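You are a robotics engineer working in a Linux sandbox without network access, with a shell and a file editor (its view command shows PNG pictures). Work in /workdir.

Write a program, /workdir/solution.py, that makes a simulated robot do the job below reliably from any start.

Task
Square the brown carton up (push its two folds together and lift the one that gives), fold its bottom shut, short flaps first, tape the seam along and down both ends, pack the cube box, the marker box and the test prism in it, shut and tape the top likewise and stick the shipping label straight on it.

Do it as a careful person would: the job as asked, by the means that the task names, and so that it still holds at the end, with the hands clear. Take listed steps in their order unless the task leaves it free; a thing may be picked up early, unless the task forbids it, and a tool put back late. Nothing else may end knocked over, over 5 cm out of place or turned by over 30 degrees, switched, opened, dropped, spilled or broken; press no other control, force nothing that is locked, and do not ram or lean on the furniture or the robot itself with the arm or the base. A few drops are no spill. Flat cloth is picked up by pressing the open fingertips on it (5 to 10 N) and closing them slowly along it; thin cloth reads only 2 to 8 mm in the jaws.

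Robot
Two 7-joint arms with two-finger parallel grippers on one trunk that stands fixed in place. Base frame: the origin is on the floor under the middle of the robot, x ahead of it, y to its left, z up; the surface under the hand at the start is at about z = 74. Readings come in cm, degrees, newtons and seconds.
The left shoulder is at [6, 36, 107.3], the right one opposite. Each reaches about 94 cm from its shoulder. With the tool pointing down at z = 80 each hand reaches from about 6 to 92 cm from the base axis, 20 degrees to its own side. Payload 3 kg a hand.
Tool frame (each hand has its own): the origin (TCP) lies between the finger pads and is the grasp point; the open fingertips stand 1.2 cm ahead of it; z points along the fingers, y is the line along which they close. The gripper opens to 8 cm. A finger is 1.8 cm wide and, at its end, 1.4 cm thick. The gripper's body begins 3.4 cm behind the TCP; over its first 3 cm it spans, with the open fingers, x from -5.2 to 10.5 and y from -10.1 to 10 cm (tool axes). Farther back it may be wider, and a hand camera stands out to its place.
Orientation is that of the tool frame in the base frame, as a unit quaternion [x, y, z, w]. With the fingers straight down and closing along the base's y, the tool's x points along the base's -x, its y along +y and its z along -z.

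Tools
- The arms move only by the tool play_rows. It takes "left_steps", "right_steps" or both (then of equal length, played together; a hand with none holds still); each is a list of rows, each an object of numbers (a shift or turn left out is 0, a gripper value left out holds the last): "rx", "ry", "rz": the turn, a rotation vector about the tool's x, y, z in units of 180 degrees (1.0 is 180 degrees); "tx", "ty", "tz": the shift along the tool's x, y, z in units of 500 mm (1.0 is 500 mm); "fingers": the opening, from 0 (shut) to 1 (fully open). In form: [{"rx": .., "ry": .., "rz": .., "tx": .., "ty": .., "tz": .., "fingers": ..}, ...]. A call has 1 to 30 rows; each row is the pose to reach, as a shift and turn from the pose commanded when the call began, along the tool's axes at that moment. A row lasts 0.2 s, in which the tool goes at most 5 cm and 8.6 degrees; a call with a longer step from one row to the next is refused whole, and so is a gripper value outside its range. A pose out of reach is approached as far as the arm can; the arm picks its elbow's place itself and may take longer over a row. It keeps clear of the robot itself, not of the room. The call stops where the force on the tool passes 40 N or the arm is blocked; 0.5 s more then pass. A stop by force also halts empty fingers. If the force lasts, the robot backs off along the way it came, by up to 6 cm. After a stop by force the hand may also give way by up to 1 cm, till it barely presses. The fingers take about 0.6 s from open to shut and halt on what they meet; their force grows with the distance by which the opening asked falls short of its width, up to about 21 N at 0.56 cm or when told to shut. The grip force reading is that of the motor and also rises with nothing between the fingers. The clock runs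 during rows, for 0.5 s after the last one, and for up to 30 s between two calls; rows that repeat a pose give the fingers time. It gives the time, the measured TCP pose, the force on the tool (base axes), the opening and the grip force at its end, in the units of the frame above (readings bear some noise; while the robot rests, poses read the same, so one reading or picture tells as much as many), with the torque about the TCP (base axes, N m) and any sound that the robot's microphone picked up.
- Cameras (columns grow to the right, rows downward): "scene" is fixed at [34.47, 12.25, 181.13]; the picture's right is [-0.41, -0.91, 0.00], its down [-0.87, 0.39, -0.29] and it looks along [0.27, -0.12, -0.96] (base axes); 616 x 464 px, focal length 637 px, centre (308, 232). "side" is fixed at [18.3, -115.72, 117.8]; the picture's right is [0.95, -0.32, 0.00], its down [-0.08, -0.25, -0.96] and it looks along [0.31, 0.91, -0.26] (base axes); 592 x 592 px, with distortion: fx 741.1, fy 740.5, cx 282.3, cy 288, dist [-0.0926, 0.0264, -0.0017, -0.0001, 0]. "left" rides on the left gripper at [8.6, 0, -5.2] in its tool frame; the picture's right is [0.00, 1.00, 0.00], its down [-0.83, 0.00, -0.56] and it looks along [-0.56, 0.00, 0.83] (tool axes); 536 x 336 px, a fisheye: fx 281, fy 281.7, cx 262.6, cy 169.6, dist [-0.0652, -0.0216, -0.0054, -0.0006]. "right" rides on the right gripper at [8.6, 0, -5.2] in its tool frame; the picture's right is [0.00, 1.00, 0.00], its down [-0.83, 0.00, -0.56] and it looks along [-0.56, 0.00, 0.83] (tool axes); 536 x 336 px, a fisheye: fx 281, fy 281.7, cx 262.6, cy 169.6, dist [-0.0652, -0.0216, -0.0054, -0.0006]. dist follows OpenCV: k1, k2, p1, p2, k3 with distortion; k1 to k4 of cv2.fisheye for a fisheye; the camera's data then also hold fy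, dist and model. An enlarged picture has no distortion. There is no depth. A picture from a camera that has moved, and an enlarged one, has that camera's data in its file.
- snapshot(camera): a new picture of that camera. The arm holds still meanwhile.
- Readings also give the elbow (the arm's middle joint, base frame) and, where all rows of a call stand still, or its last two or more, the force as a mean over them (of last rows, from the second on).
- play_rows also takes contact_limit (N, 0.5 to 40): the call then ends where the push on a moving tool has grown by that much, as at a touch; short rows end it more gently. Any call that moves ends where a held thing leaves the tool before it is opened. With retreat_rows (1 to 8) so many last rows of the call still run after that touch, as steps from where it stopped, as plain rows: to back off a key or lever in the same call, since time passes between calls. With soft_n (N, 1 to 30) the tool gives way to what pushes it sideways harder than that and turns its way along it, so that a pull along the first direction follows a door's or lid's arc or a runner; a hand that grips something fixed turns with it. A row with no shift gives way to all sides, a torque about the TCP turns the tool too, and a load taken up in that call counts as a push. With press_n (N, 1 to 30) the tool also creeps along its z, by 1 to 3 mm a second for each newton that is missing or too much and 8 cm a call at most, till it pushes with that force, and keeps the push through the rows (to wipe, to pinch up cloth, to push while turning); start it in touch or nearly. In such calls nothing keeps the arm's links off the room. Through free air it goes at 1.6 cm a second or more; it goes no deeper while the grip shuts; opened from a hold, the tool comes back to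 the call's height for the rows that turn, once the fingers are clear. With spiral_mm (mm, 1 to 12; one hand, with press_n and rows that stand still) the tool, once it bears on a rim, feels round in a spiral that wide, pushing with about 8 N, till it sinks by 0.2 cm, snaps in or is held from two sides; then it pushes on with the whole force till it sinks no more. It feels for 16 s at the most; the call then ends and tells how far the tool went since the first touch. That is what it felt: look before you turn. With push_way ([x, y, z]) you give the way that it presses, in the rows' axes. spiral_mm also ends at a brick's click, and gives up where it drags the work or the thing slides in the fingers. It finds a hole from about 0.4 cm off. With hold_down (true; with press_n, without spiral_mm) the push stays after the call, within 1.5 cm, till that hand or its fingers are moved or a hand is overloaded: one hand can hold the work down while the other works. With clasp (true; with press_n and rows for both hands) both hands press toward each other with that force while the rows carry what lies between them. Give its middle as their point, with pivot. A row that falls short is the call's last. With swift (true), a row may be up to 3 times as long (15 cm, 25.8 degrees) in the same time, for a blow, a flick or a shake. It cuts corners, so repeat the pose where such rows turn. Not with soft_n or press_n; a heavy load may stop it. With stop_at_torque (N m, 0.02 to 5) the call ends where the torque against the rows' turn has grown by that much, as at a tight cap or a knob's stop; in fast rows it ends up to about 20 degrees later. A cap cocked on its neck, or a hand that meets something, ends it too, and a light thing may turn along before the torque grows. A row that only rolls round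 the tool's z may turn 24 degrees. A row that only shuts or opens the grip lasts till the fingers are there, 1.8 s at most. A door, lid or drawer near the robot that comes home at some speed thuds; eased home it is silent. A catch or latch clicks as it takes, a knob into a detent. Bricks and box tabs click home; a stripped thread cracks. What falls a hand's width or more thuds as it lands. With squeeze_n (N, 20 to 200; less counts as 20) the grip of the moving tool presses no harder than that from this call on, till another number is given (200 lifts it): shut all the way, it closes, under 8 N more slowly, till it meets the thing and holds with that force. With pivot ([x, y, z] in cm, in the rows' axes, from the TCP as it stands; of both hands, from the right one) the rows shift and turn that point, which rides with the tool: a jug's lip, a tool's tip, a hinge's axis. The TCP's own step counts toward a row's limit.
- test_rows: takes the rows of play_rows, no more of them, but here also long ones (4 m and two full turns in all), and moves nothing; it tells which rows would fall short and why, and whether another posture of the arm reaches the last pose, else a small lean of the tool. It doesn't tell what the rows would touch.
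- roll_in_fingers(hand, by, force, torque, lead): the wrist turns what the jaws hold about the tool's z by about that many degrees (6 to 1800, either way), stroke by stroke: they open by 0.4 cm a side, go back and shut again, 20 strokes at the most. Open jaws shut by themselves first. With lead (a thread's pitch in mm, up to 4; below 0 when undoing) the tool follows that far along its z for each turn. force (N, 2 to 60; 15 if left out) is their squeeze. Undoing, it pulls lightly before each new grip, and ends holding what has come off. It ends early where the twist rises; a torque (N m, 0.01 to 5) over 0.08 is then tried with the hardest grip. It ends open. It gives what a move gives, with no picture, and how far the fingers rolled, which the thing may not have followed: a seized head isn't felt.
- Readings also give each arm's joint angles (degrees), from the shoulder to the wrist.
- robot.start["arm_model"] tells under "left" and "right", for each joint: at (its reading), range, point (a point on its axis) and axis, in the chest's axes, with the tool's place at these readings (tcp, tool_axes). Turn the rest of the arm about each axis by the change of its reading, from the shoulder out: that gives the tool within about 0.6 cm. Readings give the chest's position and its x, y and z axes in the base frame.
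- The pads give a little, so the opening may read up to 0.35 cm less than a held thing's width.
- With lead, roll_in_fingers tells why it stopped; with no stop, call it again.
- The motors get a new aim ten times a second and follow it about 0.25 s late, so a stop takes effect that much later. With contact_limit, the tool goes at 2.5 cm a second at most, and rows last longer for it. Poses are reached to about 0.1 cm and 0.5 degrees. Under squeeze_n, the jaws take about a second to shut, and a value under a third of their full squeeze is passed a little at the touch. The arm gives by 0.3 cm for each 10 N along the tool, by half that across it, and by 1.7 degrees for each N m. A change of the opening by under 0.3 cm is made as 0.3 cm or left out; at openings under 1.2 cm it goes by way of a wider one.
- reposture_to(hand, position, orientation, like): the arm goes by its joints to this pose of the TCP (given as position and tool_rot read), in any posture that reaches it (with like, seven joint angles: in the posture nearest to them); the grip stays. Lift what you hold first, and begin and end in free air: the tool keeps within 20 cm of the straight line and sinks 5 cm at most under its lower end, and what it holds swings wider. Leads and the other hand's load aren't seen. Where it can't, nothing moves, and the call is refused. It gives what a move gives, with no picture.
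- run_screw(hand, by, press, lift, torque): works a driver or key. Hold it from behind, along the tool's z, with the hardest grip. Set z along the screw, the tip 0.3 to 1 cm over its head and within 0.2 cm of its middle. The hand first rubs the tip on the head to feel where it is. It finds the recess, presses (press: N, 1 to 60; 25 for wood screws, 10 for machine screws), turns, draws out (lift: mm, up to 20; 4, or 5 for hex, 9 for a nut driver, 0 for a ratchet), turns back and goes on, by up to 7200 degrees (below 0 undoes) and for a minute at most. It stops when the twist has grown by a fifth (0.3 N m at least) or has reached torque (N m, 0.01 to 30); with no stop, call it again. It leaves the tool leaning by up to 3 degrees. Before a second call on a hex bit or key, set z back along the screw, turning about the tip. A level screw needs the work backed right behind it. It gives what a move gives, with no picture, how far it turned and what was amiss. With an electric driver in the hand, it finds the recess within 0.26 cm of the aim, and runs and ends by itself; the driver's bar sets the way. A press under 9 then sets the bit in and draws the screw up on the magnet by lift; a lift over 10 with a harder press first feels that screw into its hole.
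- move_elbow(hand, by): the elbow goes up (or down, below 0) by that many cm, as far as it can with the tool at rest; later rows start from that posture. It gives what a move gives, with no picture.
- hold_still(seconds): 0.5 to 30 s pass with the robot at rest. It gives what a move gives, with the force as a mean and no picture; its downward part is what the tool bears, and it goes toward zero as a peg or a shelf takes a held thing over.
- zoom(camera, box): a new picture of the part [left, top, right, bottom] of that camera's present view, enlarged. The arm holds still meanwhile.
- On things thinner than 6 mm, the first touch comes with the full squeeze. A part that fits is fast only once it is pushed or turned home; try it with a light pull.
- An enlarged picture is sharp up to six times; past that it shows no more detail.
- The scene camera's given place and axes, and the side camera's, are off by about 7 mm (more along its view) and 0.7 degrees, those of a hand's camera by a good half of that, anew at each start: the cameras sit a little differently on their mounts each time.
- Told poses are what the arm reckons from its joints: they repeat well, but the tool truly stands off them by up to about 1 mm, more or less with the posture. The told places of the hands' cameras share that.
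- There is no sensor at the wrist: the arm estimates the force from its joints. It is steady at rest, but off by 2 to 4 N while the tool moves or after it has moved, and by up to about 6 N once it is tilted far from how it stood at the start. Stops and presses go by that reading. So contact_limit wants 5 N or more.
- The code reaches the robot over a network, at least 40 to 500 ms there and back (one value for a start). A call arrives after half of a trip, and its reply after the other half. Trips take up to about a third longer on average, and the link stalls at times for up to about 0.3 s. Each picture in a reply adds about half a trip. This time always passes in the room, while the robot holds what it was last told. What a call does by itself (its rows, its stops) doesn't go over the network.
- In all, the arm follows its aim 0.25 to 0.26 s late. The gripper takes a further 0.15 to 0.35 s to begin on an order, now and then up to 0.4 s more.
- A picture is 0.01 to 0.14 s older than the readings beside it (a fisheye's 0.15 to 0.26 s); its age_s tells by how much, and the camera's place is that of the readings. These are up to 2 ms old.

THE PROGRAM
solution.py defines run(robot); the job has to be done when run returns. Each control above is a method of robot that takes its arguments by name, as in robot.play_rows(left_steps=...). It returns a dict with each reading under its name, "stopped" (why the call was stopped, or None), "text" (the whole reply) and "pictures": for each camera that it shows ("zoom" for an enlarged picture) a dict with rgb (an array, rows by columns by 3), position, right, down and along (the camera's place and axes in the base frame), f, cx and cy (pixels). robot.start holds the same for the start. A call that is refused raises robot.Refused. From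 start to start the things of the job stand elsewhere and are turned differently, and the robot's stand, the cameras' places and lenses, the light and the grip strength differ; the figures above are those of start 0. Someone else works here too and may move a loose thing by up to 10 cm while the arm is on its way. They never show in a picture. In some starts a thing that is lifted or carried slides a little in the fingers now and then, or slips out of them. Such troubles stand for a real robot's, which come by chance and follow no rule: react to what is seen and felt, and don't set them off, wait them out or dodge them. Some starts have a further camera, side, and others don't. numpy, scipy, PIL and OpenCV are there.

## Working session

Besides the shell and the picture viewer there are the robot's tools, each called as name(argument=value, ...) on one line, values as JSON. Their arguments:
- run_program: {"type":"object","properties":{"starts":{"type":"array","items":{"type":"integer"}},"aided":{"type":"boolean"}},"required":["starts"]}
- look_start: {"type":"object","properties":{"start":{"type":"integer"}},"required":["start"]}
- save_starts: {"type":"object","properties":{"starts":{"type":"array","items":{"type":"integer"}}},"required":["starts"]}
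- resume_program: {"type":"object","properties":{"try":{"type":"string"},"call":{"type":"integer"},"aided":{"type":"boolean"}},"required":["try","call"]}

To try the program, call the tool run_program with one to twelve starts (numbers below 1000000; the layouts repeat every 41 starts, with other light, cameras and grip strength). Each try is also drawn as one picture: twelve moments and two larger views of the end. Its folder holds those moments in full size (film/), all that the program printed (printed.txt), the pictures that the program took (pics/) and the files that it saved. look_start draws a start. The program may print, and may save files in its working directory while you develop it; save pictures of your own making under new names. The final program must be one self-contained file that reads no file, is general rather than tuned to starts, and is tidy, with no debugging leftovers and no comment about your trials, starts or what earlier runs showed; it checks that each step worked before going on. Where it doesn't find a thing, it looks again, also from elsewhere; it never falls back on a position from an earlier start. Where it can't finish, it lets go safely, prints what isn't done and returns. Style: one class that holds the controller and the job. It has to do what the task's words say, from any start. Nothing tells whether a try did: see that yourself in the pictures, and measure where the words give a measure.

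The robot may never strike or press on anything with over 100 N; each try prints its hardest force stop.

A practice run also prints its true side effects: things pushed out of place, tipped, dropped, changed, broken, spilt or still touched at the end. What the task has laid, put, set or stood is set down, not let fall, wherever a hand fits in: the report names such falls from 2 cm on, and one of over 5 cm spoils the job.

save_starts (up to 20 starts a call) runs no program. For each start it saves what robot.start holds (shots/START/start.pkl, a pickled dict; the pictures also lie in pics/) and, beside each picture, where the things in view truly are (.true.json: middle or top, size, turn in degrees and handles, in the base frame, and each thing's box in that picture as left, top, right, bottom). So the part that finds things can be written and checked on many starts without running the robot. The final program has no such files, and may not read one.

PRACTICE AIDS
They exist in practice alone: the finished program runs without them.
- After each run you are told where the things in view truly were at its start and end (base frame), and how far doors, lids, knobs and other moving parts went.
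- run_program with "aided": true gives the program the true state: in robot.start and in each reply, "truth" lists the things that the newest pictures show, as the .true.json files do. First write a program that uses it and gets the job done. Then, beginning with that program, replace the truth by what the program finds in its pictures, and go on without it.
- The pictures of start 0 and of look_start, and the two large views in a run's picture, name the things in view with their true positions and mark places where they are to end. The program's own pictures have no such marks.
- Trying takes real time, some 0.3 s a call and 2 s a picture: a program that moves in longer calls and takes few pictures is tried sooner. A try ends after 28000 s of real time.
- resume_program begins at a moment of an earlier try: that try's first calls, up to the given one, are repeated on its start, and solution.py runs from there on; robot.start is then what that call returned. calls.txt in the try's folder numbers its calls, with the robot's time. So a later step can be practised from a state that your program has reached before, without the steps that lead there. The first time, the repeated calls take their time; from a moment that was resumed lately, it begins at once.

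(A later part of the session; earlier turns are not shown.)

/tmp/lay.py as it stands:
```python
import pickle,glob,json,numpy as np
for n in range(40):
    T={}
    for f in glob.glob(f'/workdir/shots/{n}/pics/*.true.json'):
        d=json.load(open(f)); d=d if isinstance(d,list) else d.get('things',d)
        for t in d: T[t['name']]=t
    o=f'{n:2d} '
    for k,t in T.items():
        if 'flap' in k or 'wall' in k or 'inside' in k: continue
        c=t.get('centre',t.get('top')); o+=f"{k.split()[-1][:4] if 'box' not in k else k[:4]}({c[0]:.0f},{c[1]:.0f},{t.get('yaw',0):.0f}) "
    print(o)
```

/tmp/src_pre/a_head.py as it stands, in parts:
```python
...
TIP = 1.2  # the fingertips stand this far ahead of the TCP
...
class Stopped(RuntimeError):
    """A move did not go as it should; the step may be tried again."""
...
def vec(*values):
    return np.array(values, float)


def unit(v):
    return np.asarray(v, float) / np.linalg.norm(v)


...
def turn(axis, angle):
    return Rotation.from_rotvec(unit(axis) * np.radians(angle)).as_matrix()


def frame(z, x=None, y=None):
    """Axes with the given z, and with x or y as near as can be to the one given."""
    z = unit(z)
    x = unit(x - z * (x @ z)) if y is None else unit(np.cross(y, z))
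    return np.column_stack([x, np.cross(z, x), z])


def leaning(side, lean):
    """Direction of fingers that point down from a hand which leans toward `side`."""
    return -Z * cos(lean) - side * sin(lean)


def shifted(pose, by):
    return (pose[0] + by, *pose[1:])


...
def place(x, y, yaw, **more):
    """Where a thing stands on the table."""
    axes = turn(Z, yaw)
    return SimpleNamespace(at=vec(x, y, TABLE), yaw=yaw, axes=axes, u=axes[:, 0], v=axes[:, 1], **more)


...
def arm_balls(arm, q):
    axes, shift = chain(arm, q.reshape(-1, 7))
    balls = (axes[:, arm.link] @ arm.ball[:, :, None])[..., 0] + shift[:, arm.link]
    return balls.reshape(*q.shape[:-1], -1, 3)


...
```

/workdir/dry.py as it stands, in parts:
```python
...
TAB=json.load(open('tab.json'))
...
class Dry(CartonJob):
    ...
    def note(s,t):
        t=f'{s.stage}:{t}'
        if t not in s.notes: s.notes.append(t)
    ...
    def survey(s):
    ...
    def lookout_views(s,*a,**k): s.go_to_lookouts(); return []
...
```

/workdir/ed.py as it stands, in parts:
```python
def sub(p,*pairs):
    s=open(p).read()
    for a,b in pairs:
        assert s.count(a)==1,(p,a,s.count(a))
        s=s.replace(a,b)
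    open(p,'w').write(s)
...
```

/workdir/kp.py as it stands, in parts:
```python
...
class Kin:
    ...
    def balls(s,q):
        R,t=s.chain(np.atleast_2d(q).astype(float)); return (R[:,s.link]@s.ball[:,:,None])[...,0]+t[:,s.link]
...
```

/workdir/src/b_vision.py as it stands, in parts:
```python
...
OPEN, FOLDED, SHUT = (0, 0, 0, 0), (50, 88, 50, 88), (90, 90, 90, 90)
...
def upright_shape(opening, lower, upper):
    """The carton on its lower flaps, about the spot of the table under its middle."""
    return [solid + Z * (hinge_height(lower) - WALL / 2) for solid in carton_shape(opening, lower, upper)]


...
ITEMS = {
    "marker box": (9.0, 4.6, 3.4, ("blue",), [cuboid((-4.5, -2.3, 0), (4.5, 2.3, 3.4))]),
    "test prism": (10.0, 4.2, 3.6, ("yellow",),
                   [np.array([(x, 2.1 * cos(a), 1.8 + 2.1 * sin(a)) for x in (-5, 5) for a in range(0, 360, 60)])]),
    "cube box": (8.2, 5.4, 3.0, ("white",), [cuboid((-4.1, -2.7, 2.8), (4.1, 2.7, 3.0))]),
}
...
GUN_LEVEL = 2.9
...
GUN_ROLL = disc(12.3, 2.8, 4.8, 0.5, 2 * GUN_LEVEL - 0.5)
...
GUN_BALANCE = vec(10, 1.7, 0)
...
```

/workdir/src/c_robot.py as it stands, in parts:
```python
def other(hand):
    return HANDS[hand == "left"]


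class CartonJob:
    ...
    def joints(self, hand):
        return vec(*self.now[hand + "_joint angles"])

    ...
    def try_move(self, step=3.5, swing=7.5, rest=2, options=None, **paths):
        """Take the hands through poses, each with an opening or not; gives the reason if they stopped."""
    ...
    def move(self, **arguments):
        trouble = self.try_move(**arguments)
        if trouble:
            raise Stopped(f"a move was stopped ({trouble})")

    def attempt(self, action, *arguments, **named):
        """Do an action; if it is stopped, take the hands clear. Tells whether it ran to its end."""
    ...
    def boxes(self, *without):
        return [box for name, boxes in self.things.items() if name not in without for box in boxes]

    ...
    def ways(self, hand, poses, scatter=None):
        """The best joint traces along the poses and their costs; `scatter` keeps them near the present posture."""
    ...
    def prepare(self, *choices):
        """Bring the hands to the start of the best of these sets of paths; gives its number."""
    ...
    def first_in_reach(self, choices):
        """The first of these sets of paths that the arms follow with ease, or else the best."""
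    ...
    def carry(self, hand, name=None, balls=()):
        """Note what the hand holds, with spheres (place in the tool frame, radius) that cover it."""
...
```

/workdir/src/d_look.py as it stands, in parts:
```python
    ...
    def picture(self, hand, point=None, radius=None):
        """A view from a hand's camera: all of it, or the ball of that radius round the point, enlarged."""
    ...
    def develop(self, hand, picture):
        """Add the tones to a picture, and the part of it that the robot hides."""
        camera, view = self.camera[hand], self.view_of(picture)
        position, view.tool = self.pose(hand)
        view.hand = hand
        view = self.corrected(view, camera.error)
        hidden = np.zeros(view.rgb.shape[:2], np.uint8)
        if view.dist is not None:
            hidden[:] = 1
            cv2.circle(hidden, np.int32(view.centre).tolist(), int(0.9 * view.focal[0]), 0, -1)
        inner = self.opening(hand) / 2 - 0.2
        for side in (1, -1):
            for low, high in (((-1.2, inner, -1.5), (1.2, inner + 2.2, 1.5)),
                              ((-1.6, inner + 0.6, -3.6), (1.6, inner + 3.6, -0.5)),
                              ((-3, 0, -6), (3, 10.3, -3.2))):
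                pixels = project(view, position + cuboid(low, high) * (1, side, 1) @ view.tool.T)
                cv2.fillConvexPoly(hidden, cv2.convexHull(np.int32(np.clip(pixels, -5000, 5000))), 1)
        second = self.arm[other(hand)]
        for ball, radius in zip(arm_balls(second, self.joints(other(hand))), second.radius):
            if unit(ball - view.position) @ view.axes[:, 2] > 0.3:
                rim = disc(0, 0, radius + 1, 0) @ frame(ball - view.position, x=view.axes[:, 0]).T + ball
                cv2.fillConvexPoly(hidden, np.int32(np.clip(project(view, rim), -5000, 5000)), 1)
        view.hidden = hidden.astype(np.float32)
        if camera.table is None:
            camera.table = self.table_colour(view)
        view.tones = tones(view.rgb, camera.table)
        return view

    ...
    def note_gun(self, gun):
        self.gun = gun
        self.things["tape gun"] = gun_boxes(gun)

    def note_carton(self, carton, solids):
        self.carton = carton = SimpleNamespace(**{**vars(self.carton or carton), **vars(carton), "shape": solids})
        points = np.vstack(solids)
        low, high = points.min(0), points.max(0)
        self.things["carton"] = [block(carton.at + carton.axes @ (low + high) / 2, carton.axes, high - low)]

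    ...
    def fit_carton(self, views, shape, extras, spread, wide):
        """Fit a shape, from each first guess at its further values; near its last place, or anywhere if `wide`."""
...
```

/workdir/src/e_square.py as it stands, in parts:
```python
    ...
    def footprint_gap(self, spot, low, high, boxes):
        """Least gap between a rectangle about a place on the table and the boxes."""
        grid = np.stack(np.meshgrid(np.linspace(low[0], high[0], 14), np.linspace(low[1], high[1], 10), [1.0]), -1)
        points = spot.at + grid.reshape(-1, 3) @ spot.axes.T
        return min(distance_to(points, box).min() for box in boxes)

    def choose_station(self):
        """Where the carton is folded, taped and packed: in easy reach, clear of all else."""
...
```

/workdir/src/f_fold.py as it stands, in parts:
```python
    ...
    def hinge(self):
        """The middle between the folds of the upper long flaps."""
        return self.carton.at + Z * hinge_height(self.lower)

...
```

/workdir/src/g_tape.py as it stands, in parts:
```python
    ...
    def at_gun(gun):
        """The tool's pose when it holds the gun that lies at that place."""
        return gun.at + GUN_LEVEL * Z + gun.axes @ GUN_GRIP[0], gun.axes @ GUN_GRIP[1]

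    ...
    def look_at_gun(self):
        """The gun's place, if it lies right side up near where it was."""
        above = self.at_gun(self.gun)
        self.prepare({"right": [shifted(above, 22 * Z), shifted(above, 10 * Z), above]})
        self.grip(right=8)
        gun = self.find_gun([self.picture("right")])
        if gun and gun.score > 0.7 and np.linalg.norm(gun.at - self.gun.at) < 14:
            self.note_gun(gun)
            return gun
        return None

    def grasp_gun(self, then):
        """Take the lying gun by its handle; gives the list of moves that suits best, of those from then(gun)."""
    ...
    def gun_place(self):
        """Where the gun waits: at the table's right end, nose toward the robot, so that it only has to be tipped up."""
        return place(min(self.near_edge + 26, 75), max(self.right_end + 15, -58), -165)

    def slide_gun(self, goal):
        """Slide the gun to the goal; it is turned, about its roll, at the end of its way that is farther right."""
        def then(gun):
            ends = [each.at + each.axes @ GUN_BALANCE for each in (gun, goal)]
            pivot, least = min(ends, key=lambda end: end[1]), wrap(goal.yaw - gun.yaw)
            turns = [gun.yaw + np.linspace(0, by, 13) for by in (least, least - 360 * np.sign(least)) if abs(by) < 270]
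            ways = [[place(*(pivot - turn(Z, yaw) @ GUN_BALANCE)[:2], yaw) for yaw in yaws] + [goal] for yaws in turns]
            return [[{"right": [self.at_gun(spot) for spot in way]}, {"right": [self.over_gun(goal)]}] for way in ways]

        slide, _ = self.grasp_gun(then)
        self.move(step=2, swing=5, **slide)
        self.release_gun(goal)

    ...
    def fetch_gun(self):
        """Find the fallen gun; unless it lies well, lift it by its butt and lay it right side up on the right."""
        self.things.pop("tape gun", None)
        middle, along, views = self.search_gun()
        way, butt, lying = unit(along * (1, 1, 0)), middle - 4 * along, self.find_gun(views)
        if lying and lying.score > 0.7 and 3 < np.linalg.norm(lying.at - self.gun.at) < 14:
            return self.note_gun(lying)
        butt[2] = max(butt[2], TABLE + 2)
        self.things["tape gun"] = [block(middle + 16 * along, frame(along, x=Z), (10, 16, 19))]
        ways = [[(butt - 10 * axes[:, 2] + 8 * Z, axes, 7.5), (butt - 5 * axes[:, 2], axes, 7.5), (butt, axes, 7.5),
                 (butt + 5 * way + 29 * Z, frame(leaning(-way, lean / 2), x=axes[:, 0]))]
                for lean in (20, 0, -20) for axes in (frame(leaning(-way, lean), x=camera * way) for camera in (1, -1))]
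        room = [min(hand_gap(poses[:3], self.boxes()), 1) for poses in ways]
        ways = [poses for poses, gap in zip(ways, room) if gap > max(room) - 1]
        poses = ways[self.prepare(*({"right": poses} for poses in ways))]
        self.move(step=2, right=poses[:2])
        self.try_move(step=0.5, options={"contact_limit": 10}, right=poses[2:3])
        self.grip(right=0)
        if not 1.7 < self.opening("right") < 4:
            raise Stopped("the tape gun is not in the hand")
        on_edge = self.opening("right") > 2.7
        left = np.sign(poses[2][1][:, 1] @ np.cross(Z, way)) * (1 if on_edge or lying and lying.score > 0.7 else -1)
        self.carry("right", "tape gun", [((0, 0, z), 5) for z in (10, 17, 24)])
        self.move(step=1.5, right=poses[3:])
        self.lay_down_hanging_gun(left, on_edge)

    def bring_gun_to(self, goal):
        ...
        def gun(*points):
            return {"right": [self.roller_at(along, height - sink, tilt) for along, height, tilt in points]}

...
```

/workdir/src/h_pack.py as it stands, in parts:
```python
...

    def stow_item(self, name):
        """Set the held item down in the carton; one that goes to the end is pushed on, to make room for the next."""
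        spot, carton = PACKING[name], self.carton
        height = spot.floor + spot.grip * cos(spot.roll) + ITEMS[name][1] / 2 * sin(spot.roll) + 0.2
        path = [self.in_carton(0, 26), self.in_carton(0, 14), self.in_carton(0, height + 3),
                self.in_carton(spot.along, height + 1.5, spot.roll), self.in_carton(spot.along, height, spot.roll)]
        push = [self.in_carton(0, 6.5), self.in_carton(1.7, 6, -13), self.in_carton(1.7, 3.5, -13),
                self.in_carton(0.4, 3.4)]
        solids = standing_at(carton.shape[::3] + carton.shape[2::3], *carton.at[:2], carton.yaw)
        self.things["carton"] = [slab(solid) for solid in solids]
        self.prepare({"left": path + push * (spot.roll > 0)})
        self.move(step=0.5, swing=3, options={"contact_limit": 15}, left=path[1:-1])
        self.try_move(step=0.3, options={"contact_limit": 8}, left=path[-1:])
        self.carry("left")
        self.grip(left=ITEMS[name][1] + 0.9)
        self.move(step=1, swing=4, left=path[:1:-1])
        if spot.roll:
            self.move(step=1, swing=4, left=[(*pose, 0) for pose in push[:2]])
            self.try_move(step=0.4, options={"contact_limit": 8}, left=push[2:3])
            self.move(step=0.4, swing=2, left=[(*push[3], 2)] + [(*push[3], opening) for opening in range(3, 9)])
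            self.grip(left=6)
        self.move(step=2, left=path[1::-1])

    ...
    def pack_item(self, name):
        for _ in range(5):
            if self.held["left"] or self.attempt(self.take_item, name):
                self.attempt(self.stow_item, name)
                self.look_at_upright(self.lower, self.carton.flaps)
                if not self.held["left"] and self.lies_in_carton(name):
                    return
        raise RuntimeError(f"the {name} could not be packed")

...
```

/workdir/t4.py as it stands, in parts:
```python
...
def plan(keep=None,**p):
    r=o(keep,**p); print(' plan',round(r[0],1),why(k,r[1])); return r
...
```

```bash
cd /workdir; cat ed.py; cat > e1.py <<'EOF'
from ed import *
sub('src/g_tape.py','''        above = self.at_gun(self.gun)
        self.prepare({"right": [shifted(above, 22 * Z), shifted(above, 10 * Z), above]})
''','''        above = self.at_gun(self.gun)
        from_afar = above[0] + (-20, 0, 28), frame(leaning(X, -15), x=-X)
        self.prepare(self.first_in_reach([{"right": [shifted(above, 22 * Z), shifted(above, 10 * Z), above]},
                                          {"right": [from_afar]}]))
''')
sub('src/g_tape.py','''    def slide_gun(self, goal):
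''','''    def out_of_reach(self, roll, paths):
        """Whether the gun's roll lies far out, and the right arm can follow none of these paths with ease."""
        return (np.linalg.norm((roll - self.arm["right"].point[1])[:2]) > 64
                and min(self.plan(right=path)[0] for path in paths) > 14)

    def pull_gun(self, roll):
        """Press the shut fingers on the gun's roll and draw it toward the table's near right corner."""
        back = unit((self.arm["right"].point[1] - roll) * (1, 1, 0))
        shift = 10 * unit(vec(self.near_edge + 8, self.right_end + 20, roll[2]) - roll)

        def path(lean):
            axes = frame(leaning(back, lean), x=-back)
            tip = roll - axes @ (-0.9, 0, TIP)
            return [(tip + by, axes, 0) for by in (14 * Z + 5 * back, 6 * Z, 1.5 * Z, 1.5 * Z + shift)]

        choices = [{"right": path(lean)} for lean in (25, 40)]
        poses = choices[self.prepare(*choices)]["right"]
        self.move(step=2, right=poses[:2])
        self.try_move(step=0.2, rest=0, options={"contact_limit": 7}, right=poses[2:3])
        pressed = shifted(self.aim["right"], -0.3 * Z)
        self.move(step=0.8, right=[pressed, shifted(pressed, shift), shifted(pressed, shift + 10 * Z)])
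        self.note_gun(place(*(self.gun.at + shift)[:2], self.gun.yaw))

    def slide_gun(self, goal):
''')
sub('src/g_tape.py','''        slide, _ = self.grasp_gun(then)
''','''        roll = self.gun.at + self.gun.axes @ GUN_ROLL.mean(0)
        if self.out_of_reach(roll, ([self.at_gun(self.gun), *moves[0]["right"]] for moves in then(self.gun))):
            return self.pull_gun(roll)
        slide, _ = self.grasp_gun(then)
''')
sub('src/g_tape.py','''        poses = ways[self.prepare(*({"right": poses} for poses in ways))]
''','''        roll = middle + GUN_ROLL[:, 0].mean() * along
        if self.out_of_reach(roll, ways):
            return self.pull_gun(roll)
        poses = ways[self.prepare(*({"right": poses} for poses in ways))]
''')
sub('src/d_look.py','''        second = self.arm[other(hand)]
        for ball, radius in zip(arm_balls(second, self.joints(other(hand))), second.radius):
''','''        balls = {each: list(zip(arm_balls(arm, self.joints(each)), arm.radius)) for each, arm in self.arm.items()}
        for ball, radius in balls[other(hand)] + balls[hand][-8:] * (self.held[hand] in ITEMS):
''')
sub('src/d_look.py','''"""Add the tones to a picture, and the part of it that the robot hides."""''','''"""Add the tones to a picture, and the part of it that the robot, or an item in its hand, hides."""''')
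sub('src/h_pack.py','''    def stow_item(self, name):
        """Set the held item down in the carton; one that goes to the end is pushed on, to make room for the next."""
''','''    def carton_has_moved(self):
        """Whether the right hand's camera sees the open carton elsewhere than it was."""
        before, view = self.carton, self.picture("right", self.hinge(), 21)
        now = self.fit_carton([view], lambda values: upright_shape(values[0], self.lower, values[1:]),
                              [[before.opening, *before.flaps]], [2] * 5, wide=False)
        return now.score < 0.6 or np.linalg.norm(now.at - before.at) > 1 or abs(now.yaw - before.yaw) > 4

    def stow_item(self, name, check):
        """Set the held item down in the carton; one that goes to the end is pushed on, to make room for the next."""
''')
sub('src/h_pack.py','''        self.prepare({"left": path + push * (spot.roll > 0)})
''','''        self.prepare({"left": path + push * (spot.roll > 0)})
        if check and self.carton_has_moved():
            raise Stopped("the carton has been moved")
''')
sub('src/h_pack.py','''            if self.held["left"] or self.attempt(self.take_item, name):
                self.attempt(self.stow_item, name)
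''','''            in_hand = self.held["left"]
            if in_hand or self.attempt(self.take_item, name):
                self.attempt(self.stow_item, name, check=not in_hand)
''')
EOF
python e1.py; cat src/e_square.py | sed -n 1,110p
```

```text
def sub(p,*pairs):
    s=open(p).read()
    for a,b in pairs:
        assert s.count(a)==1,(p,a,s.count(a))
        s=s.replace(a,b)
    open(p,'w').write(s)
def between(p,a,b,new):
    s=open(p).read(); i=s.index(a); k=s.index(b,i+1) if b else len(s)
    open(p,'w').write(s[:i]+new+s[k:])
    # ------------------------------------------------------------ making room

    def footprint_gap(self, spot, low, high, boxes):
        """Least gap between a rectangle about a place on the table and the boxes."""
        grid = np.stack(np.meshgrid(np.linspace(low[0], high[0], 14), np.linspace(low[1], high[1], 10), [1.0]), -1)
        points = spot.at + grid.reshape(-1, 3) @ spot.axes.T
        return min(distance_to(points, box).min() for box in boxes)

    def choose_station(self):
        """Where the carton is folded, taped and packed: in easy reach, clear of all else."""
        boxes = self.boxes("carton")

        def cost(spot):
            x, y, _ = spot.at
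            crowd = 16.5 - min(distance_to(spot.at + Z, box) for box in boxes)
            home = 16 - min(distance_to(spot.at + Z, box) for box in gun_boxes(self.gun_home))
            behind = 23 - (self.leaflet.at - spot.at) @ self.leaflet.u if self.leaflet else 0
            edge = self.near_edge + 14 - x
            reach = (x - 54) ** 2 / 60 + ((x - 54) / 7) ** 4 + (y + 13 - 0.75 * max(x - 54, 0)) ** 2 / 30
            return sum(max(lack, 0) ** 2 for lack in (crowd, home, behind / 2, edge / 2)) + reach

        rows = self.near_edge + np.arange(10.5, 32, 1.5)
        self.station = min((place(x, y, STATION_YAW) for x in rows for y in range(-19, -4, 2)), key=cost)

    def squaring_cost(self, flat, boxes):
        """How much the things about it are in the way of squaring the carton up at that place."""
        hands = [self.backstop(flat, 3), shifted(self.backstop(flat, 25), -1.5 * flat.u),
                 shifted(self.cradle(flat, 2), 2.7 * flat.u), self.cradle(flat, 25)]
        wall = flat.at + np.array([(-11.5 - h, v, h) for h in (3, 7.5) for v in np.linspace(-13, 13, 9)]) @ flat.axes.T
        gaps = (hand_gap(hands, boxes) - 1.2, self.footprint_gap(flat, (-11, -13.2), (27, 13.2), boxes) - 0.5,
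                min(distance_to(wall, box).min() for box in boxes) - 1)
        overhang = self.near_edge - 3 - min((flat.at + flat.axes @ (u, -13, 0))[0] for u in (-11, 27))
        return sum(min(gap, 0) ** 2 for gap in gaps) + max(overhang, 0) ** 2 / 10 + max(abs(flat.yaw + 82) - 24, 0) / 5

    def best_flat_place(self, boxes):
        """The place for the flat carton that costs least, with the way to it, and that cost."""
        now = self.carton
        middle = now.at + 8 * now.u

        def between(goal, share):
            yaw = now.yaw + (goal.yaw - now.yaw) * share
            return place(*(middle + (goal.at + 8 * goal.u - middle) * share - 8 * turn(Z, yaw)[:, 0])[:2], yaw)

        def cost(goal):
            return (self.squaring_cost(goal, boxes) + 0.15 + np.linalg.norm(goal.at + 8 * goal.u - middle) / 60
                    + abs(goal.yaw - now.yaw) / 200)

        goals = [place(x, y, yaw) for x in self.near_edge + np.arange(12, 32, 3) for y in range(-22, 1, 3)
                 for yaw in range(-100, -55, 10)]
        ranked = sorted(((cost(goal), i) for i, goal in enumerate(goals)))[:25]
        options = [(self.squaring_cost(now, boxes), [])]
        for value, i in ranked:
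            way = [between(goals[i], share) for share in np.linspace(0, 1, 7)[1:]]
            swept = min(self.footprint_gap(spot, (-11, -13.2), (27, 13.2), boxes) for spot in way)
            options.append((value + max(-swept, 0) ** 2, way))
        return min(options, key=lambda option: option[0])

    def make_room(self):
        """Slide the tape gun aside, and the flat carton to a free place if the work needs that."""
        self.bring_gun_to(self.gun_place())
        self.choose_station()
        self.look_at_lying(2)
        for _ in range(3):
            way = self.best_flat_place(self.boxes("carton"))[1]
            if not way:
                return
            self.attempt(self.drag_flat, way)
            self.look_at_lying(2)
            if self.squaring_cost(self.carton, self.boxes("carton")) < 0.8:
                return

    def drag_flat(self, way):
        """Press both hands on the flat carton and take it along the way."""
        def path(along, across, camera):
            steps = [(self.carton, 12), (self.carton, 2), *((flat, 0.3) for flat in [self.carton, *way])]
            return [(flat.at + flat.axes @ (along, across, height + TIP), frame(-Z, x=flat.axes @ camera), 4)
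                    for flat, height in steps]

        choices = [{"left": path(along, across, left), "right": path(21, across, right)}
                   for along, across in ((-5, 0), (-5, -9), (-5, 9))
                   for left, right in ((-Y, -Y), (-X, -Y), (-Y, X), (-X, X))]
        choices.sort(key=lambda paths: -min(1.0, hand_gap(sum(paths.values(), []), self.boxes("carton"))))
        paths = self.first_in_reach(choices)
        self.prepare(paths)
        self.move(**stretch(paths, 1, 2))
        self.move(step=0.5, **stretch(paths, 2, 3))
        self.move(step=1.2, swing=4, **stretch(paths, 3, None))
        self.withdraw(left=10 * Z, right=10 * Z)
        self.note_carton(way[-1], lying_shape(2))

    # ------------------------------------------------------------ squaring up

    @staticmethod
    def backstop(flat, lean):
        """The left fingertips on the table against the fold that stays down."""
        axes = frame(leaning(-flat.u, lean), x=-flat.u)
        return flat.at - flat.u * LENGTH / 2 + Z * (0.25 + 1.8 * sin(lean)) + axes @ (0.9, 0, -TIP), axes, 5

    @staticmethod
    def cradle(flat, opening):
        """The outer right finger at the fold that lifts; from half way up, the inner one bears on the top wall."""
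        axes = frame(leaning(flat.u, np.interp(opening, (45, 75), (22, 6.2))), y=-flat.u)
        push = np.interp(opening, (14, 45, 80, 95), (1.5, 0.15, 0.15, 0))
        press = np.interp(opening, (62, 78, 86, 105), (0, 0.6, 0.6, 0.15))
        tip = flat.at + flat.u * (LENGTH / 2 + WIDTH * cos(opening) - push) + Z * (0.1 + WIDTH * sin(opening) - press)
        return tip + axes @ (0, 2, -TIP), axes, 4

    def square_up(self):
        """Open the carton, and take it past square for long enough that it stays square."""
        for _ in range(5):Traceback (most recent call last):
  File "/workdir/e1.py", line 2, in <module>
    sub('src/g_tape.py','''        above = self.at_gun(self.gun)
    ~~~^^^^^^^^^^^^^^^^^^^^^^^^^^^^^^^^^^^^^^^^^^^^^^^^^^^^^^^^^
            self.prepare({"right": [shifted(above, 22 * Z), shifted(above, 10 * Z), above]})
            ^^^^^^^^^^^^^^^^^^^^^^^^^^^^^^^^^^^^^^^^^^^^^^^^^^^^^^^^^^^^^^^^^^^^^^^^^^^^^^^^
    ...<3 lines>...
                                              {"right": [from_afar]}]))
                                              ^^^^^^^^^^^^^^^^^^^^^^^^^
    ''')
    ^^^^
  File "/workdir/ed.py", line 3, in sub
    for a,b in pairs:
        ^^^
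ValueError: too many values to unpack (expected 2)
```

```bash
cd /workdir; sed -i 's/^from ed import \*/import ed\ndef sub(p,a,b): ed.sub(p,(a,b))/' e1.py; python e1.py; python lint.py; cat > t5.py <<'EOF'
from dry import *
import copy,sys
class G(Dry):
    def search_gun(s):
        s.lookout_views(); g=s.gun; return g.at+GUN_LEVEL*Z,g.u,[]
    def look_at_gun(s):
        g=Dry.look_at_gun(s); return None if s.flip else g
    def find_gun(s,v):
        if not v: return None
        s.gun.score=1; return s.gun
    def pull_gun(s,roll): s.note('PULL%d'%len(s.notes)); Dry.pull_gun(s,roll)
    def lay_down_hanging_gun(s,l,e): s.note('FETCHED'); s.flip=0; s.carry('right'); s.note_gun(place(min(s.near_edge+19,66)+10,s.right_end+21,180))
    def grip(s,**k):
        Dry.grip(s,**k)
        if k.get('right')==0: s.op['right']=2.15
def trial(n,x,y,yaw,flip):
    j=G(n); j.survey(); j.choose_station(); j.flip=flip; j.stage=''
    j.note_carton(place(*j.station.at[:2],-69),upright_shape(90,OPEN,SHUT))
    g=place(*(vec(x,y,0)-turn(Z,yaw)@GUN_BALANCE)[:2],yaw)
    if j.footprint_gap(g,(-6,-4),(24,7),j.boxes('tape gun'))<0: return
    j.note_gun(g)
    try: j.bring_gun_to(j.gun_place())
    except Exception as e: j.note('FAIL '+repr(e)[:70]+'>'.join(f.name for f in traceback.extract_tb(e.__traceback__)[1:5]))
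    print(n,x,y,yaw,'flip' if flip else '',' | '.join(j.notes),flush=True)
r=np.random.default_rng(int(sys.argv[1]))
if sys.argv[1]=='0': trial(17,79,-43.5,101,0); trial(17,79,-43.5,101,1)
for i in range(26):
    n=int(r.choice([17,17,0,5,12,14])); e=TAB[str(n)][0]
    trial(n,round(r.uniform(e+8,e+42)),round(r.uniform(TAB[str(n)][2]+6,-20)),round(r.uniform(-180,180)),r.integers(2))
EOF
export OMP_NUM_THREADS=1; (timeout 280 python t5.py 0 > v/o0.txt 2>&1 &  timeout 280 python t5.py 1 > v/o1.txt 2>&1; wait); cat v/o0.txt v/o1.txt | cut -c1-260
```

```text
lint done 2383 lines, longest 120
17 79 -43.5 101  :PULL0 | :pull_gun right ball28 tape gun -1 | :pull_gun right ball27 tape gun -2
17 79 -43.5 101 flip :FETCHED
14 66 -63 -174 flip :FETCHED
17 75 -48 -28 flip :FETCHED
14 82 -41 -68  
12 67 -37 -58 flip :FETCHED
12 87 -52 44  
12 58 -47 -126 flip :FETCHED
14 84 -55 -161  :PULL0 | :pull_gun right ball28 tape gun -1 | :pull_gun right ball27 tape gun -2 | :PULL3
5 54 -66 29  
14 80 -56 159  :PULL0 | :pull_gun right ball28 tape gun -1 | :pull_gun right ball27 tape gun -2 | :PULL3 | :pull_gun right ball28 tape gun -2
17 61 -35 154  
0 80 -42 -27  
14 74 -41 103 flip :FETCHED
0 80 -58 162 flip :PULL0 | :pull_gun right ball27 tape gun -3 | :pull_gun right ball27 tape gun -4 | :FETCHED
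5 48 -33 14 flip :FETCHED
12 83 -49 -17  
14 71 -56 -86  
17 67 -41 173 flip :FETCHED
12 81 -39 -80 flip :FETCHED
0 74 -37 150 flip :PULL0 | :pull_gun right ball28 tape gun -3 | :pull_gun right ball28 tape gun -4 | :FETCHED
0 65 -44 -158  
0 65 -42 91 flip :FETCHED
14 84 -56 -151  :PULL0 | :pull_gun right ball28 tape gun -1 | :pull_gun right ball27 tape gun -2 | :PULL3
0 57 -55 50 flip :FETCHED
14 90 -58 -6 flip :FETCHED
5 47 -58 -28  
5 69 -52 81  
```

```bash
cd /workdir; grep -l "slipped\|held thing left" runs/*/log.txt runs/*/printed.txt 2>/dev/null | wc -l; grep -ho "the [a-z ]* slipped out of the hand" runs/*/log.txt runs/*/printed.txt 2>/dev/null | sort | uniq -c; grep -l "\(box\|prism\|label\) slipped" runs/*/log.txt runs/*/printed.txt; ls runs/*/state_pack.pkl | tail -8; cat src/i_label.py; sed -n 110,265p src/e_square.py
```

```text
61
      4 the cube box slipped out of the hand
      8 the marker box slipped out of the hand
     25 the tape gun slipped out of the hand
runs/077_start39/log.txt
runs/081_start41/log.txt
runs/081_start66/log.txt
runs/077_start39/printed.txt
runs/081_start41/printed.txt
runs/081_start66/printed.txt
runs/081_start62/state_pack.pkl
runs/081_start64/state_pack.pkl
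runs/081_start66/state_pack.pkl
runs/081_start67/state_pack.pkl
runs/081_start68/state_pack.pkl
runs/081_start69/state_pack.pkl
runs/081_start70/state_pack.pkl
runs/081_start72/state_pack.pkl

    # ------------------------------------------------------------ the label

    @staticmethod
    def label_poses(label, level, camera, points):
        """The tool's poses at the free end of a label that lies, or is to lie, at that place and level.

        Each point gives how far in from that end and how high the lower pad's edge is, the dip and the opening.
        """
        end, poses = label.at + level * Z + label.u * LABEL_LENGTH / 2, []
        for inward, up, dip, opening in points:
            along, across = -label.u * cos(dip) - Z * sin(dip), Z * cos(dip) - label.u * sin(dip)
            position = end - label.u * inward + Z * up - TIP * along + across * opening / 2
            poses.append((position, frame(along, x=camera * label.v), opening))
        return poses

    def label_place(self):
        """Where the leaflet shows the label: on one long flap, in line with the seam."""
        return place(*(self.carton.at + 4.1 * self.carton.v)[:2], self.carton.yaw + 180)

    def peeling(self, camera, dip, off):
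        """The way to pinch the label at that dip of the fingers, and to peel it off by those points."""
        wide = 2.87 / cos(dip)
        return self.label_poses(self.label, FEEDER_HEIGHT, camera, (
            (-4, 6, dip, wide), (-1.5, -1.5, dip, wide), (1.6, -1.5, dip, wide), (1.6, -0.8, dip, wide),
            *((1.9, 1.1, dip, opening) for opening in (wide, 2.6, 1.7, 0)),
            (3, 2.8, 45, 0), *off))

    def laying(self, camera):
        return self.label_poses(self.label_place(), LID, camera, (
            (4.9, 13, 45, 0), (4.9, 8.2, 45, 0), (4.9, 7.4, 45, 0), (3.7, 5.6, 45, 0), (2.9, 4, 47, 0),
            (2.1, 1.5, 50, 0), (2.1, 1.5, 50, 2), (-1.5, 1.7, 55, 2), (-4, 4, 60, 2), (-12, 14, 70, 2)))

    def look_at_feeder(self):
        """The label on its feeder, seen from close by or else from the lookouts; None if it isn't there."""
        label = self.label
        poses = [(label.at + off * label.u + 26 * Z, frame(leaning(label.u, lean), x=label.u))
                 for off, lean in ((10, 5), (15, 15), (21, 25))]
        self.prepare(self.first_in_reach([{"left": [pose]} for pose in poses]))
        self.grip(left=8)
        return self.find_label([self.picture("left")]) or self.find_label(self.lookout_views())

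    def take_label(self):
        """Pinch the label's free end and peel it back: more steeply close to the robot, more upward far from it."""
        label = self.look_at_feeder()
        if label is None:
            raise RuntimeError("the label is not on its feeder")
        self.note_label(label)
        back = ((5, 5.6, 55, 0), (7, 9, 60, 0), (7, 20, 60, 0))
        upward = ((4.5, 5.6, 45, 0), (5, 8.5, 42, 0), (1, 17, 45, 0))
        ways = [(side, self.peeling(side, dip, off), extra)
                for side in (1, -1) for dip, off, extra in ((35, back, 0), (35, upward, 10), (45, back, 10))]
        self.label_side, path, _ = min(
            ways, key=lambda way: self.plan(left=way[1])[0] + self.plan(left=self.laying(way[0]))[0] + way[2])
        self.prepare({"left": path})
        self.move(step=1.5, left=path[:2])
        self.move(step=0.4, left=path[2:8])
        self.grip(left=0)
        self.carry("left", "label", [((x, 0, z), 2.4) for x in (-2, 2) for z in (1.5, 5.5, 9)])
        self.move(step=0.6, swing=3, left=path[8:-1])
        self.move(step=2, left=path[-1:])

    def dab(self, along, height, opening, lean=0.0):
        """The right fingertips over the label's place, that far from its middle toward its free end."""
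        label = self.label_place()
        axes = frame(leaning(-label.u, lean), x=-label.u)
        return label.at + label.u * along + Z * (LID + height) - axes @ (0.9 * (lean > 0), 0, TIP), axes, opening

    def stick_label(self):
        """Roll the label down from its far end, and hold it there while the fingers let go."""
        left = self.laying(self.label_side)
        hold = [self.dab(along, height, 2.5, 22) for along, height in ((-17, 10), (-3.8, 1.5), (-3.8, -0.5), (-3.8, 3))]
        self.prepare(joined({"left": left[:6]}, {"right": hold[:3]}, {"left": left[6:]}))
        self.move(step=1.5, left=left[1:2])
        self.move(step=0.4, left=left[2:6])
        self.move(step=1.5, right=hold[1:2])
        self.move(step=0.4, right=hold[2:3])
        self.carry("left")
        self.move(step=0.3, left=left[6:8])
        self.move(step=1.5, left=left[8:])
        self.move(step=1.5, right=hold[3:])

    def press_label(self):
        """Press the label on all over; by dabs, as a stroke would drag the carton."""
        path = [self.dab(along, height, opening) for opening in (0.6, 4.2) for along in np.linspace(-4.7, 4.7, 6)
                for height in (1, -0.5, -0.5, -0.5, 1)]
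        path = [shifted(path[0], 3 * Z), *path, shifted(path[-1], 10 * Z)]
        self.prepare({"right": path})
        self.move(step=0.8, right=path)

    def label_skew(self):
        """By how much the label on the carton is turned from the seam."""
        goal = self.label_place()
        self.things["label"] = [block(goal.at + LID * Z, goal.axes, (LABEL_LENGTH + 2, LABEL_WIDTH + 2, 0.2))]
        self.look_at_upright(SHUT, SHUT)
        goal, shape = self.label_place(), [LABEL_SHAPE[0] + (LID - FEEDER_HEIGHT) * Z]
        views = [close_up(view, goal.at + LID * Z, 11) for view in self.lookout_views(goal.at + LID * Z, 12)]
        values, agree = fit(views, [self.filled_mask(view, ("white",), 1) for view in views],
                            lambda values, _: standing_at(shape, *values), (*goal.at[:2], goal.yaw), (5, 5, 20))
        if agree < 0.5:
            raise Unseen("the label is not to be seen on the carton")
        return wrap(values[2] - goal.yaw)

    def put_label_on(self):
        for _ in range(3):
            if (self.held["left"] or self.attempt(self.take_label)) and self.attempt(self.stick_label):
                break
        self.attempt(self.press_label)
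        skew = self.label_skew()
        if abs(skew) > 6:
            raise RuntimeError(f"the label is askew by {abs(skew):.0f} degrees")
        for _ in range(5):
            if self.carton.opening > 84:
                return
            self.attempt(self.open_walls)
            self.note_carton(self.carton, lying_shape(90) + lying_shape(60))
            self.look_at_lying(88, 55, 20)
        if self.carton.opening < 78:
            raise RuntimeError("the carton does not stay square")

    def open_walls(self):
        flat = self.carton
        start = 2 if flat.opening < 5 else flat.opening
        first = np.linspace(start, 88, 28)
        beside = shifted(self.cradle(flat, start),
                         flat.u * np.interp(start, (14, 45), (2.7, 1.4)) + Z * 0.6 * (start > 62))
        right = [shifted(beside, 12 * Z), shifted(beside, 2 * Z), beside,
                 *(self.cradle(flat, a) for a in (start, *first))]
        past = [self.cradle(flat, a) for a in np.linspace(88, 133, 16)]
        stop = [shifted(self.backstop(flat, np.interp(a, (14, 50), (3, 25))),
                        -flat.u * np.interp(a, (78, 88), (0, 0.5)))
                for a in (start, *first)]
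        outside = shifted(stop[0], -0.6 * flat.u)
        left = [shifted(outside, 12 * Z - 3 * flat.u), shifted(outside, 2 * Z - 0.5 * flat.u), outside] + stop
        away = [shifted(stop[-1], Z - flat.u), shifted(stop[-1], 5 * Z - 3 * flat.u),
                (stop[-1][0] + 22 * Z - 13 * flat.u, self.backstop(flat, 10)[1])]
        self.prepare({"left": left + away, "right": right + right[-1:] * 3 + past})
        self.move(left=left[:2], right=right[:2])
        self.move(step=0.6, left=left[2:3], right=right[2:3])
        self.move(step=0.4, left=left[3:4], right=right[3:4])
        self.move(step=1, left=left[4:], right=right[4:])
        self.move(step=2, left=away)
        self.move(step=1, right=past)
        self.wait(30)
        self.move(step=1, right=[shifted(self.cradle(flat, a), Z * np.interp(a, (92, 110), (0.55, 0)))
                                 for a in np.linspace(133, 88, 14)])
        self.withdraw(right=7 * Z + flat.u)

    # ------------------------------------------------------------ moving the carton between both hands

    @staticmethod
    def clasp_paths(start, goal, roll, tilts):
        """Both hands' poses to take the carton to the goal between the pads of their outer fingers.

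        They press the end walls under the upper edge; to roll the carton toward its y, at the corner toward its -y.
        """
        middle = np.vstack(start.shape[::3]).mean(0)
        hull = np.vstack(start.shape) - middle
        top = np.vstack(start.shape[::3])[:, 2].max() - middle[2]
        lean, spot = (24, vec(0, 1.4 - WIDTH / 2, top - 1.5)) if roll else (17, vec(0, 0, top - 1.6))
        paths, up = {}, 1 if roll else 0
        for hand, out, tilt, camera in zip(HANDS, (-X, X), tilts, (1, -1)):
            tool = turn(X, tilt) @ frame(leaning(out, lean), x=camera * Y)
            pad = tool @ (0, 4 * np.sign(tool[:, 1] @ out), TIP)

            def pose(share, lift, off):
                axes = turn(Z, start.yaw + wrap(goal.yaw - start.yaw) * share) @ turn(X, -roll * share)
                at = (start.at + start.axes @ middle) * (1 - share) ** 2 + goal.at * share * (2 - share)
                at[2] = TABLE - (hull @ axes.T)[:, 2].min() + lift
                return at + axes @ (spot + out * (LENGTH / 2 + CARD + off) - pad), axes @ tool, 8

            paths[hand] = [shifted(pose(0, 0, 2), 7 * Z), pose(0, 0, 1.5), pose(0, 0, 0.7), pose(0, 0, -SQUEEZE),
                           *(pose(share, up, -SQUEEZE) for share in np.linspace(0, 1, 13)),
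                           pose(1, 0, -SQUEEZE), pose(1, 0, 1.2), shifted(pose(1, 0, 2), 7 * Z)]
        return paths

    def clasp(self, goals, shape_then, roll, tilts):
        """Take the carton to whichever of the goals suits the arms best."""
        start = self.carton
        choices = [(goal, self.clasp_paths(start, goal, roll, pair)) for goal in goals for pair in tilts]
        goal, paths = choices[self.prepare(*(paths for _, paths in choices))]
        self.move(step=2, **stretch(paths, 0, 3))
        before = self.force("left") - self.force("right")
        self.move(step=0.3, rest=3, **stretch(paths, 3, 4))
        if (self.force("left") - self.force("right") - before) @ start.u > -6:
            raise Stopped("the hands did not meet the carton")
        self.move(step=1.2, swing=4, **stretch(paths, 4, -3))
        self.move(step=0.3, **stretch(paths, -3, -2))
        self.move(step=0.6, rest=0, **stretch(paths, -2, -1))
        self.note_carton(place(*goal.at[:2], goal.yaw), shape_then)
        self.move(step=2.5, rest=0, **stretch(paths, -1, None))

    def standing_paths(self, lying, far):
        """Ways for a hand that pinches the upper flap at the end toward -y to stand the carton on its other end."""
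        goal, half = self.station, WIDTH / 2 * sin(lying.opening) + CARD
        middle = lying.at + Z * half + lying.u * WIDTH / 2 * cos(lying.opening)
        pinch = vec(WIDTH / 2 * cos(lying.opening), -11.3, half - CARD / 2)
        hull = cuboid((-11.4, -WALL / 2 - FLAP, -half), (11.4, hinge_height(far) - WALL / 2, half))

        def path(dip, camera):
            def pose(share, lift):
                axes = turn(Z, lying.yaw + wrap(goal.yaw - lying.yaw) * share ** 2) @ turn(X, -90 * min(1, share * 1.2))
                at = middle + (goal.at - middle) * share ** 2
                at[2] = TABLE - (hull @ axes.T)[:, 2].min() + lift
                return at + axes @ pinch, axes @ turn(X, -dip * max(0, 1 - share * 3)) @ frame(Y, x=camera)

            grasp = pose(0, 0)
            before = shifted(grasp, -5 * grasp[1][:, 2])
            return [shifted(before, 4 * Z), before, grasp,
                    *(pose(share, 1.5 * min(1, share * 4)) for share in np.linspace(0, 1, 13)[1:]), pose(1, 0)]

        return [{"right": path(dip, camera)} for dip in (10, 22) for camera in (-X, X)]

    def pinch_and_stand(self, far):
        choices = self.standing_paths(self.carton, far)
        poses = choices[self.prepare(*choices)]["right"]
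        self.move(step=2, right=[(*pose, 4.5) for pose in poses[:3]])
        self.grip(right=0)
        if self.opening("right") > 0.05:
            self.move(step=1.5, swing=4, right=poses[3:-1])
            self.move(step=0.4, right=poses[-1:])
            self.note_carton(self.station, upright_shape(90, far, OPEN))
        self.grip(right=3)
        self.withdraw(right=-7 * self.aim["right"][1][:, 2])

    def place_to_stand_up(self, far):
        """The lying carton, turned on the spot just so far that the right hand gets at its end with ease.

        It isn't shifted, as that would fold it up again.
        """
        carton = self.carton
        spots = [place(*carton.at[:2], yaw, opening=carton.opening)
                 for yaw in (carton.yaw, -55, -40, -25, -10) if yaw == carton.yaw or yaw > carton.yaw + 8]
        return next((spot for spot in spots
                     if min(self.plan(**paths)[0] for paths in self.standing_paths(spot, far)) < 6.5),
                    spots[-1])

    def turn_lying(self, yaw):
        self.attempt(self.clasp, [place(*self.carton.at[:2], yaw)], self.carton.shape, 0, ((0, 0), (0, 25), (-20, 25)))

    def stand_up(self, far):
        """Stand the lying carton at the station, on its end toward +y, whose flaps are as given."""
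        for _ in range(7):
            sagged = self.carton.opening < 70
            yaw = min(self.carton.yaw, -60) if sagged else self.place_to_stand_up(far).yaw
            if abs(yaw - self.carton.yaw) > 8:
                self.turn_lying(yaw)
            elif sagged:
                self.square_up()
            else:
                self.attempt(self.pinch_and_stand, far)
                if self.seen(self.look_at_upright, far, OPEN):
                    self.lower = far
                    return
            self.look_at_lying(88, 60, far=far)
        raise RuntimeError("the carton could not be stood up")

    def turn_over(self):
        """Lay the carton on its side, taped end away from the right hand, and stand it on that end."""
        for _ in range(3):
            x, y, _ = self.station.at
            goals = [place(min(x, max(58, self.near_edge + 13)), min(y, -14), yaw) for yaw in (-35, -50, -68)]
            self.attempt(self.clasp, goals, lying_shape(90, SHUT), 90, ((25, 78),))
            if self.seen(self.look_at_lying, 90, far=SHUT):
                return self.stand_up(SHUT)
            self.look_at_upright(OPEN, SHUT)
        raise RuntimeError("the carton could not be turned over")
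```

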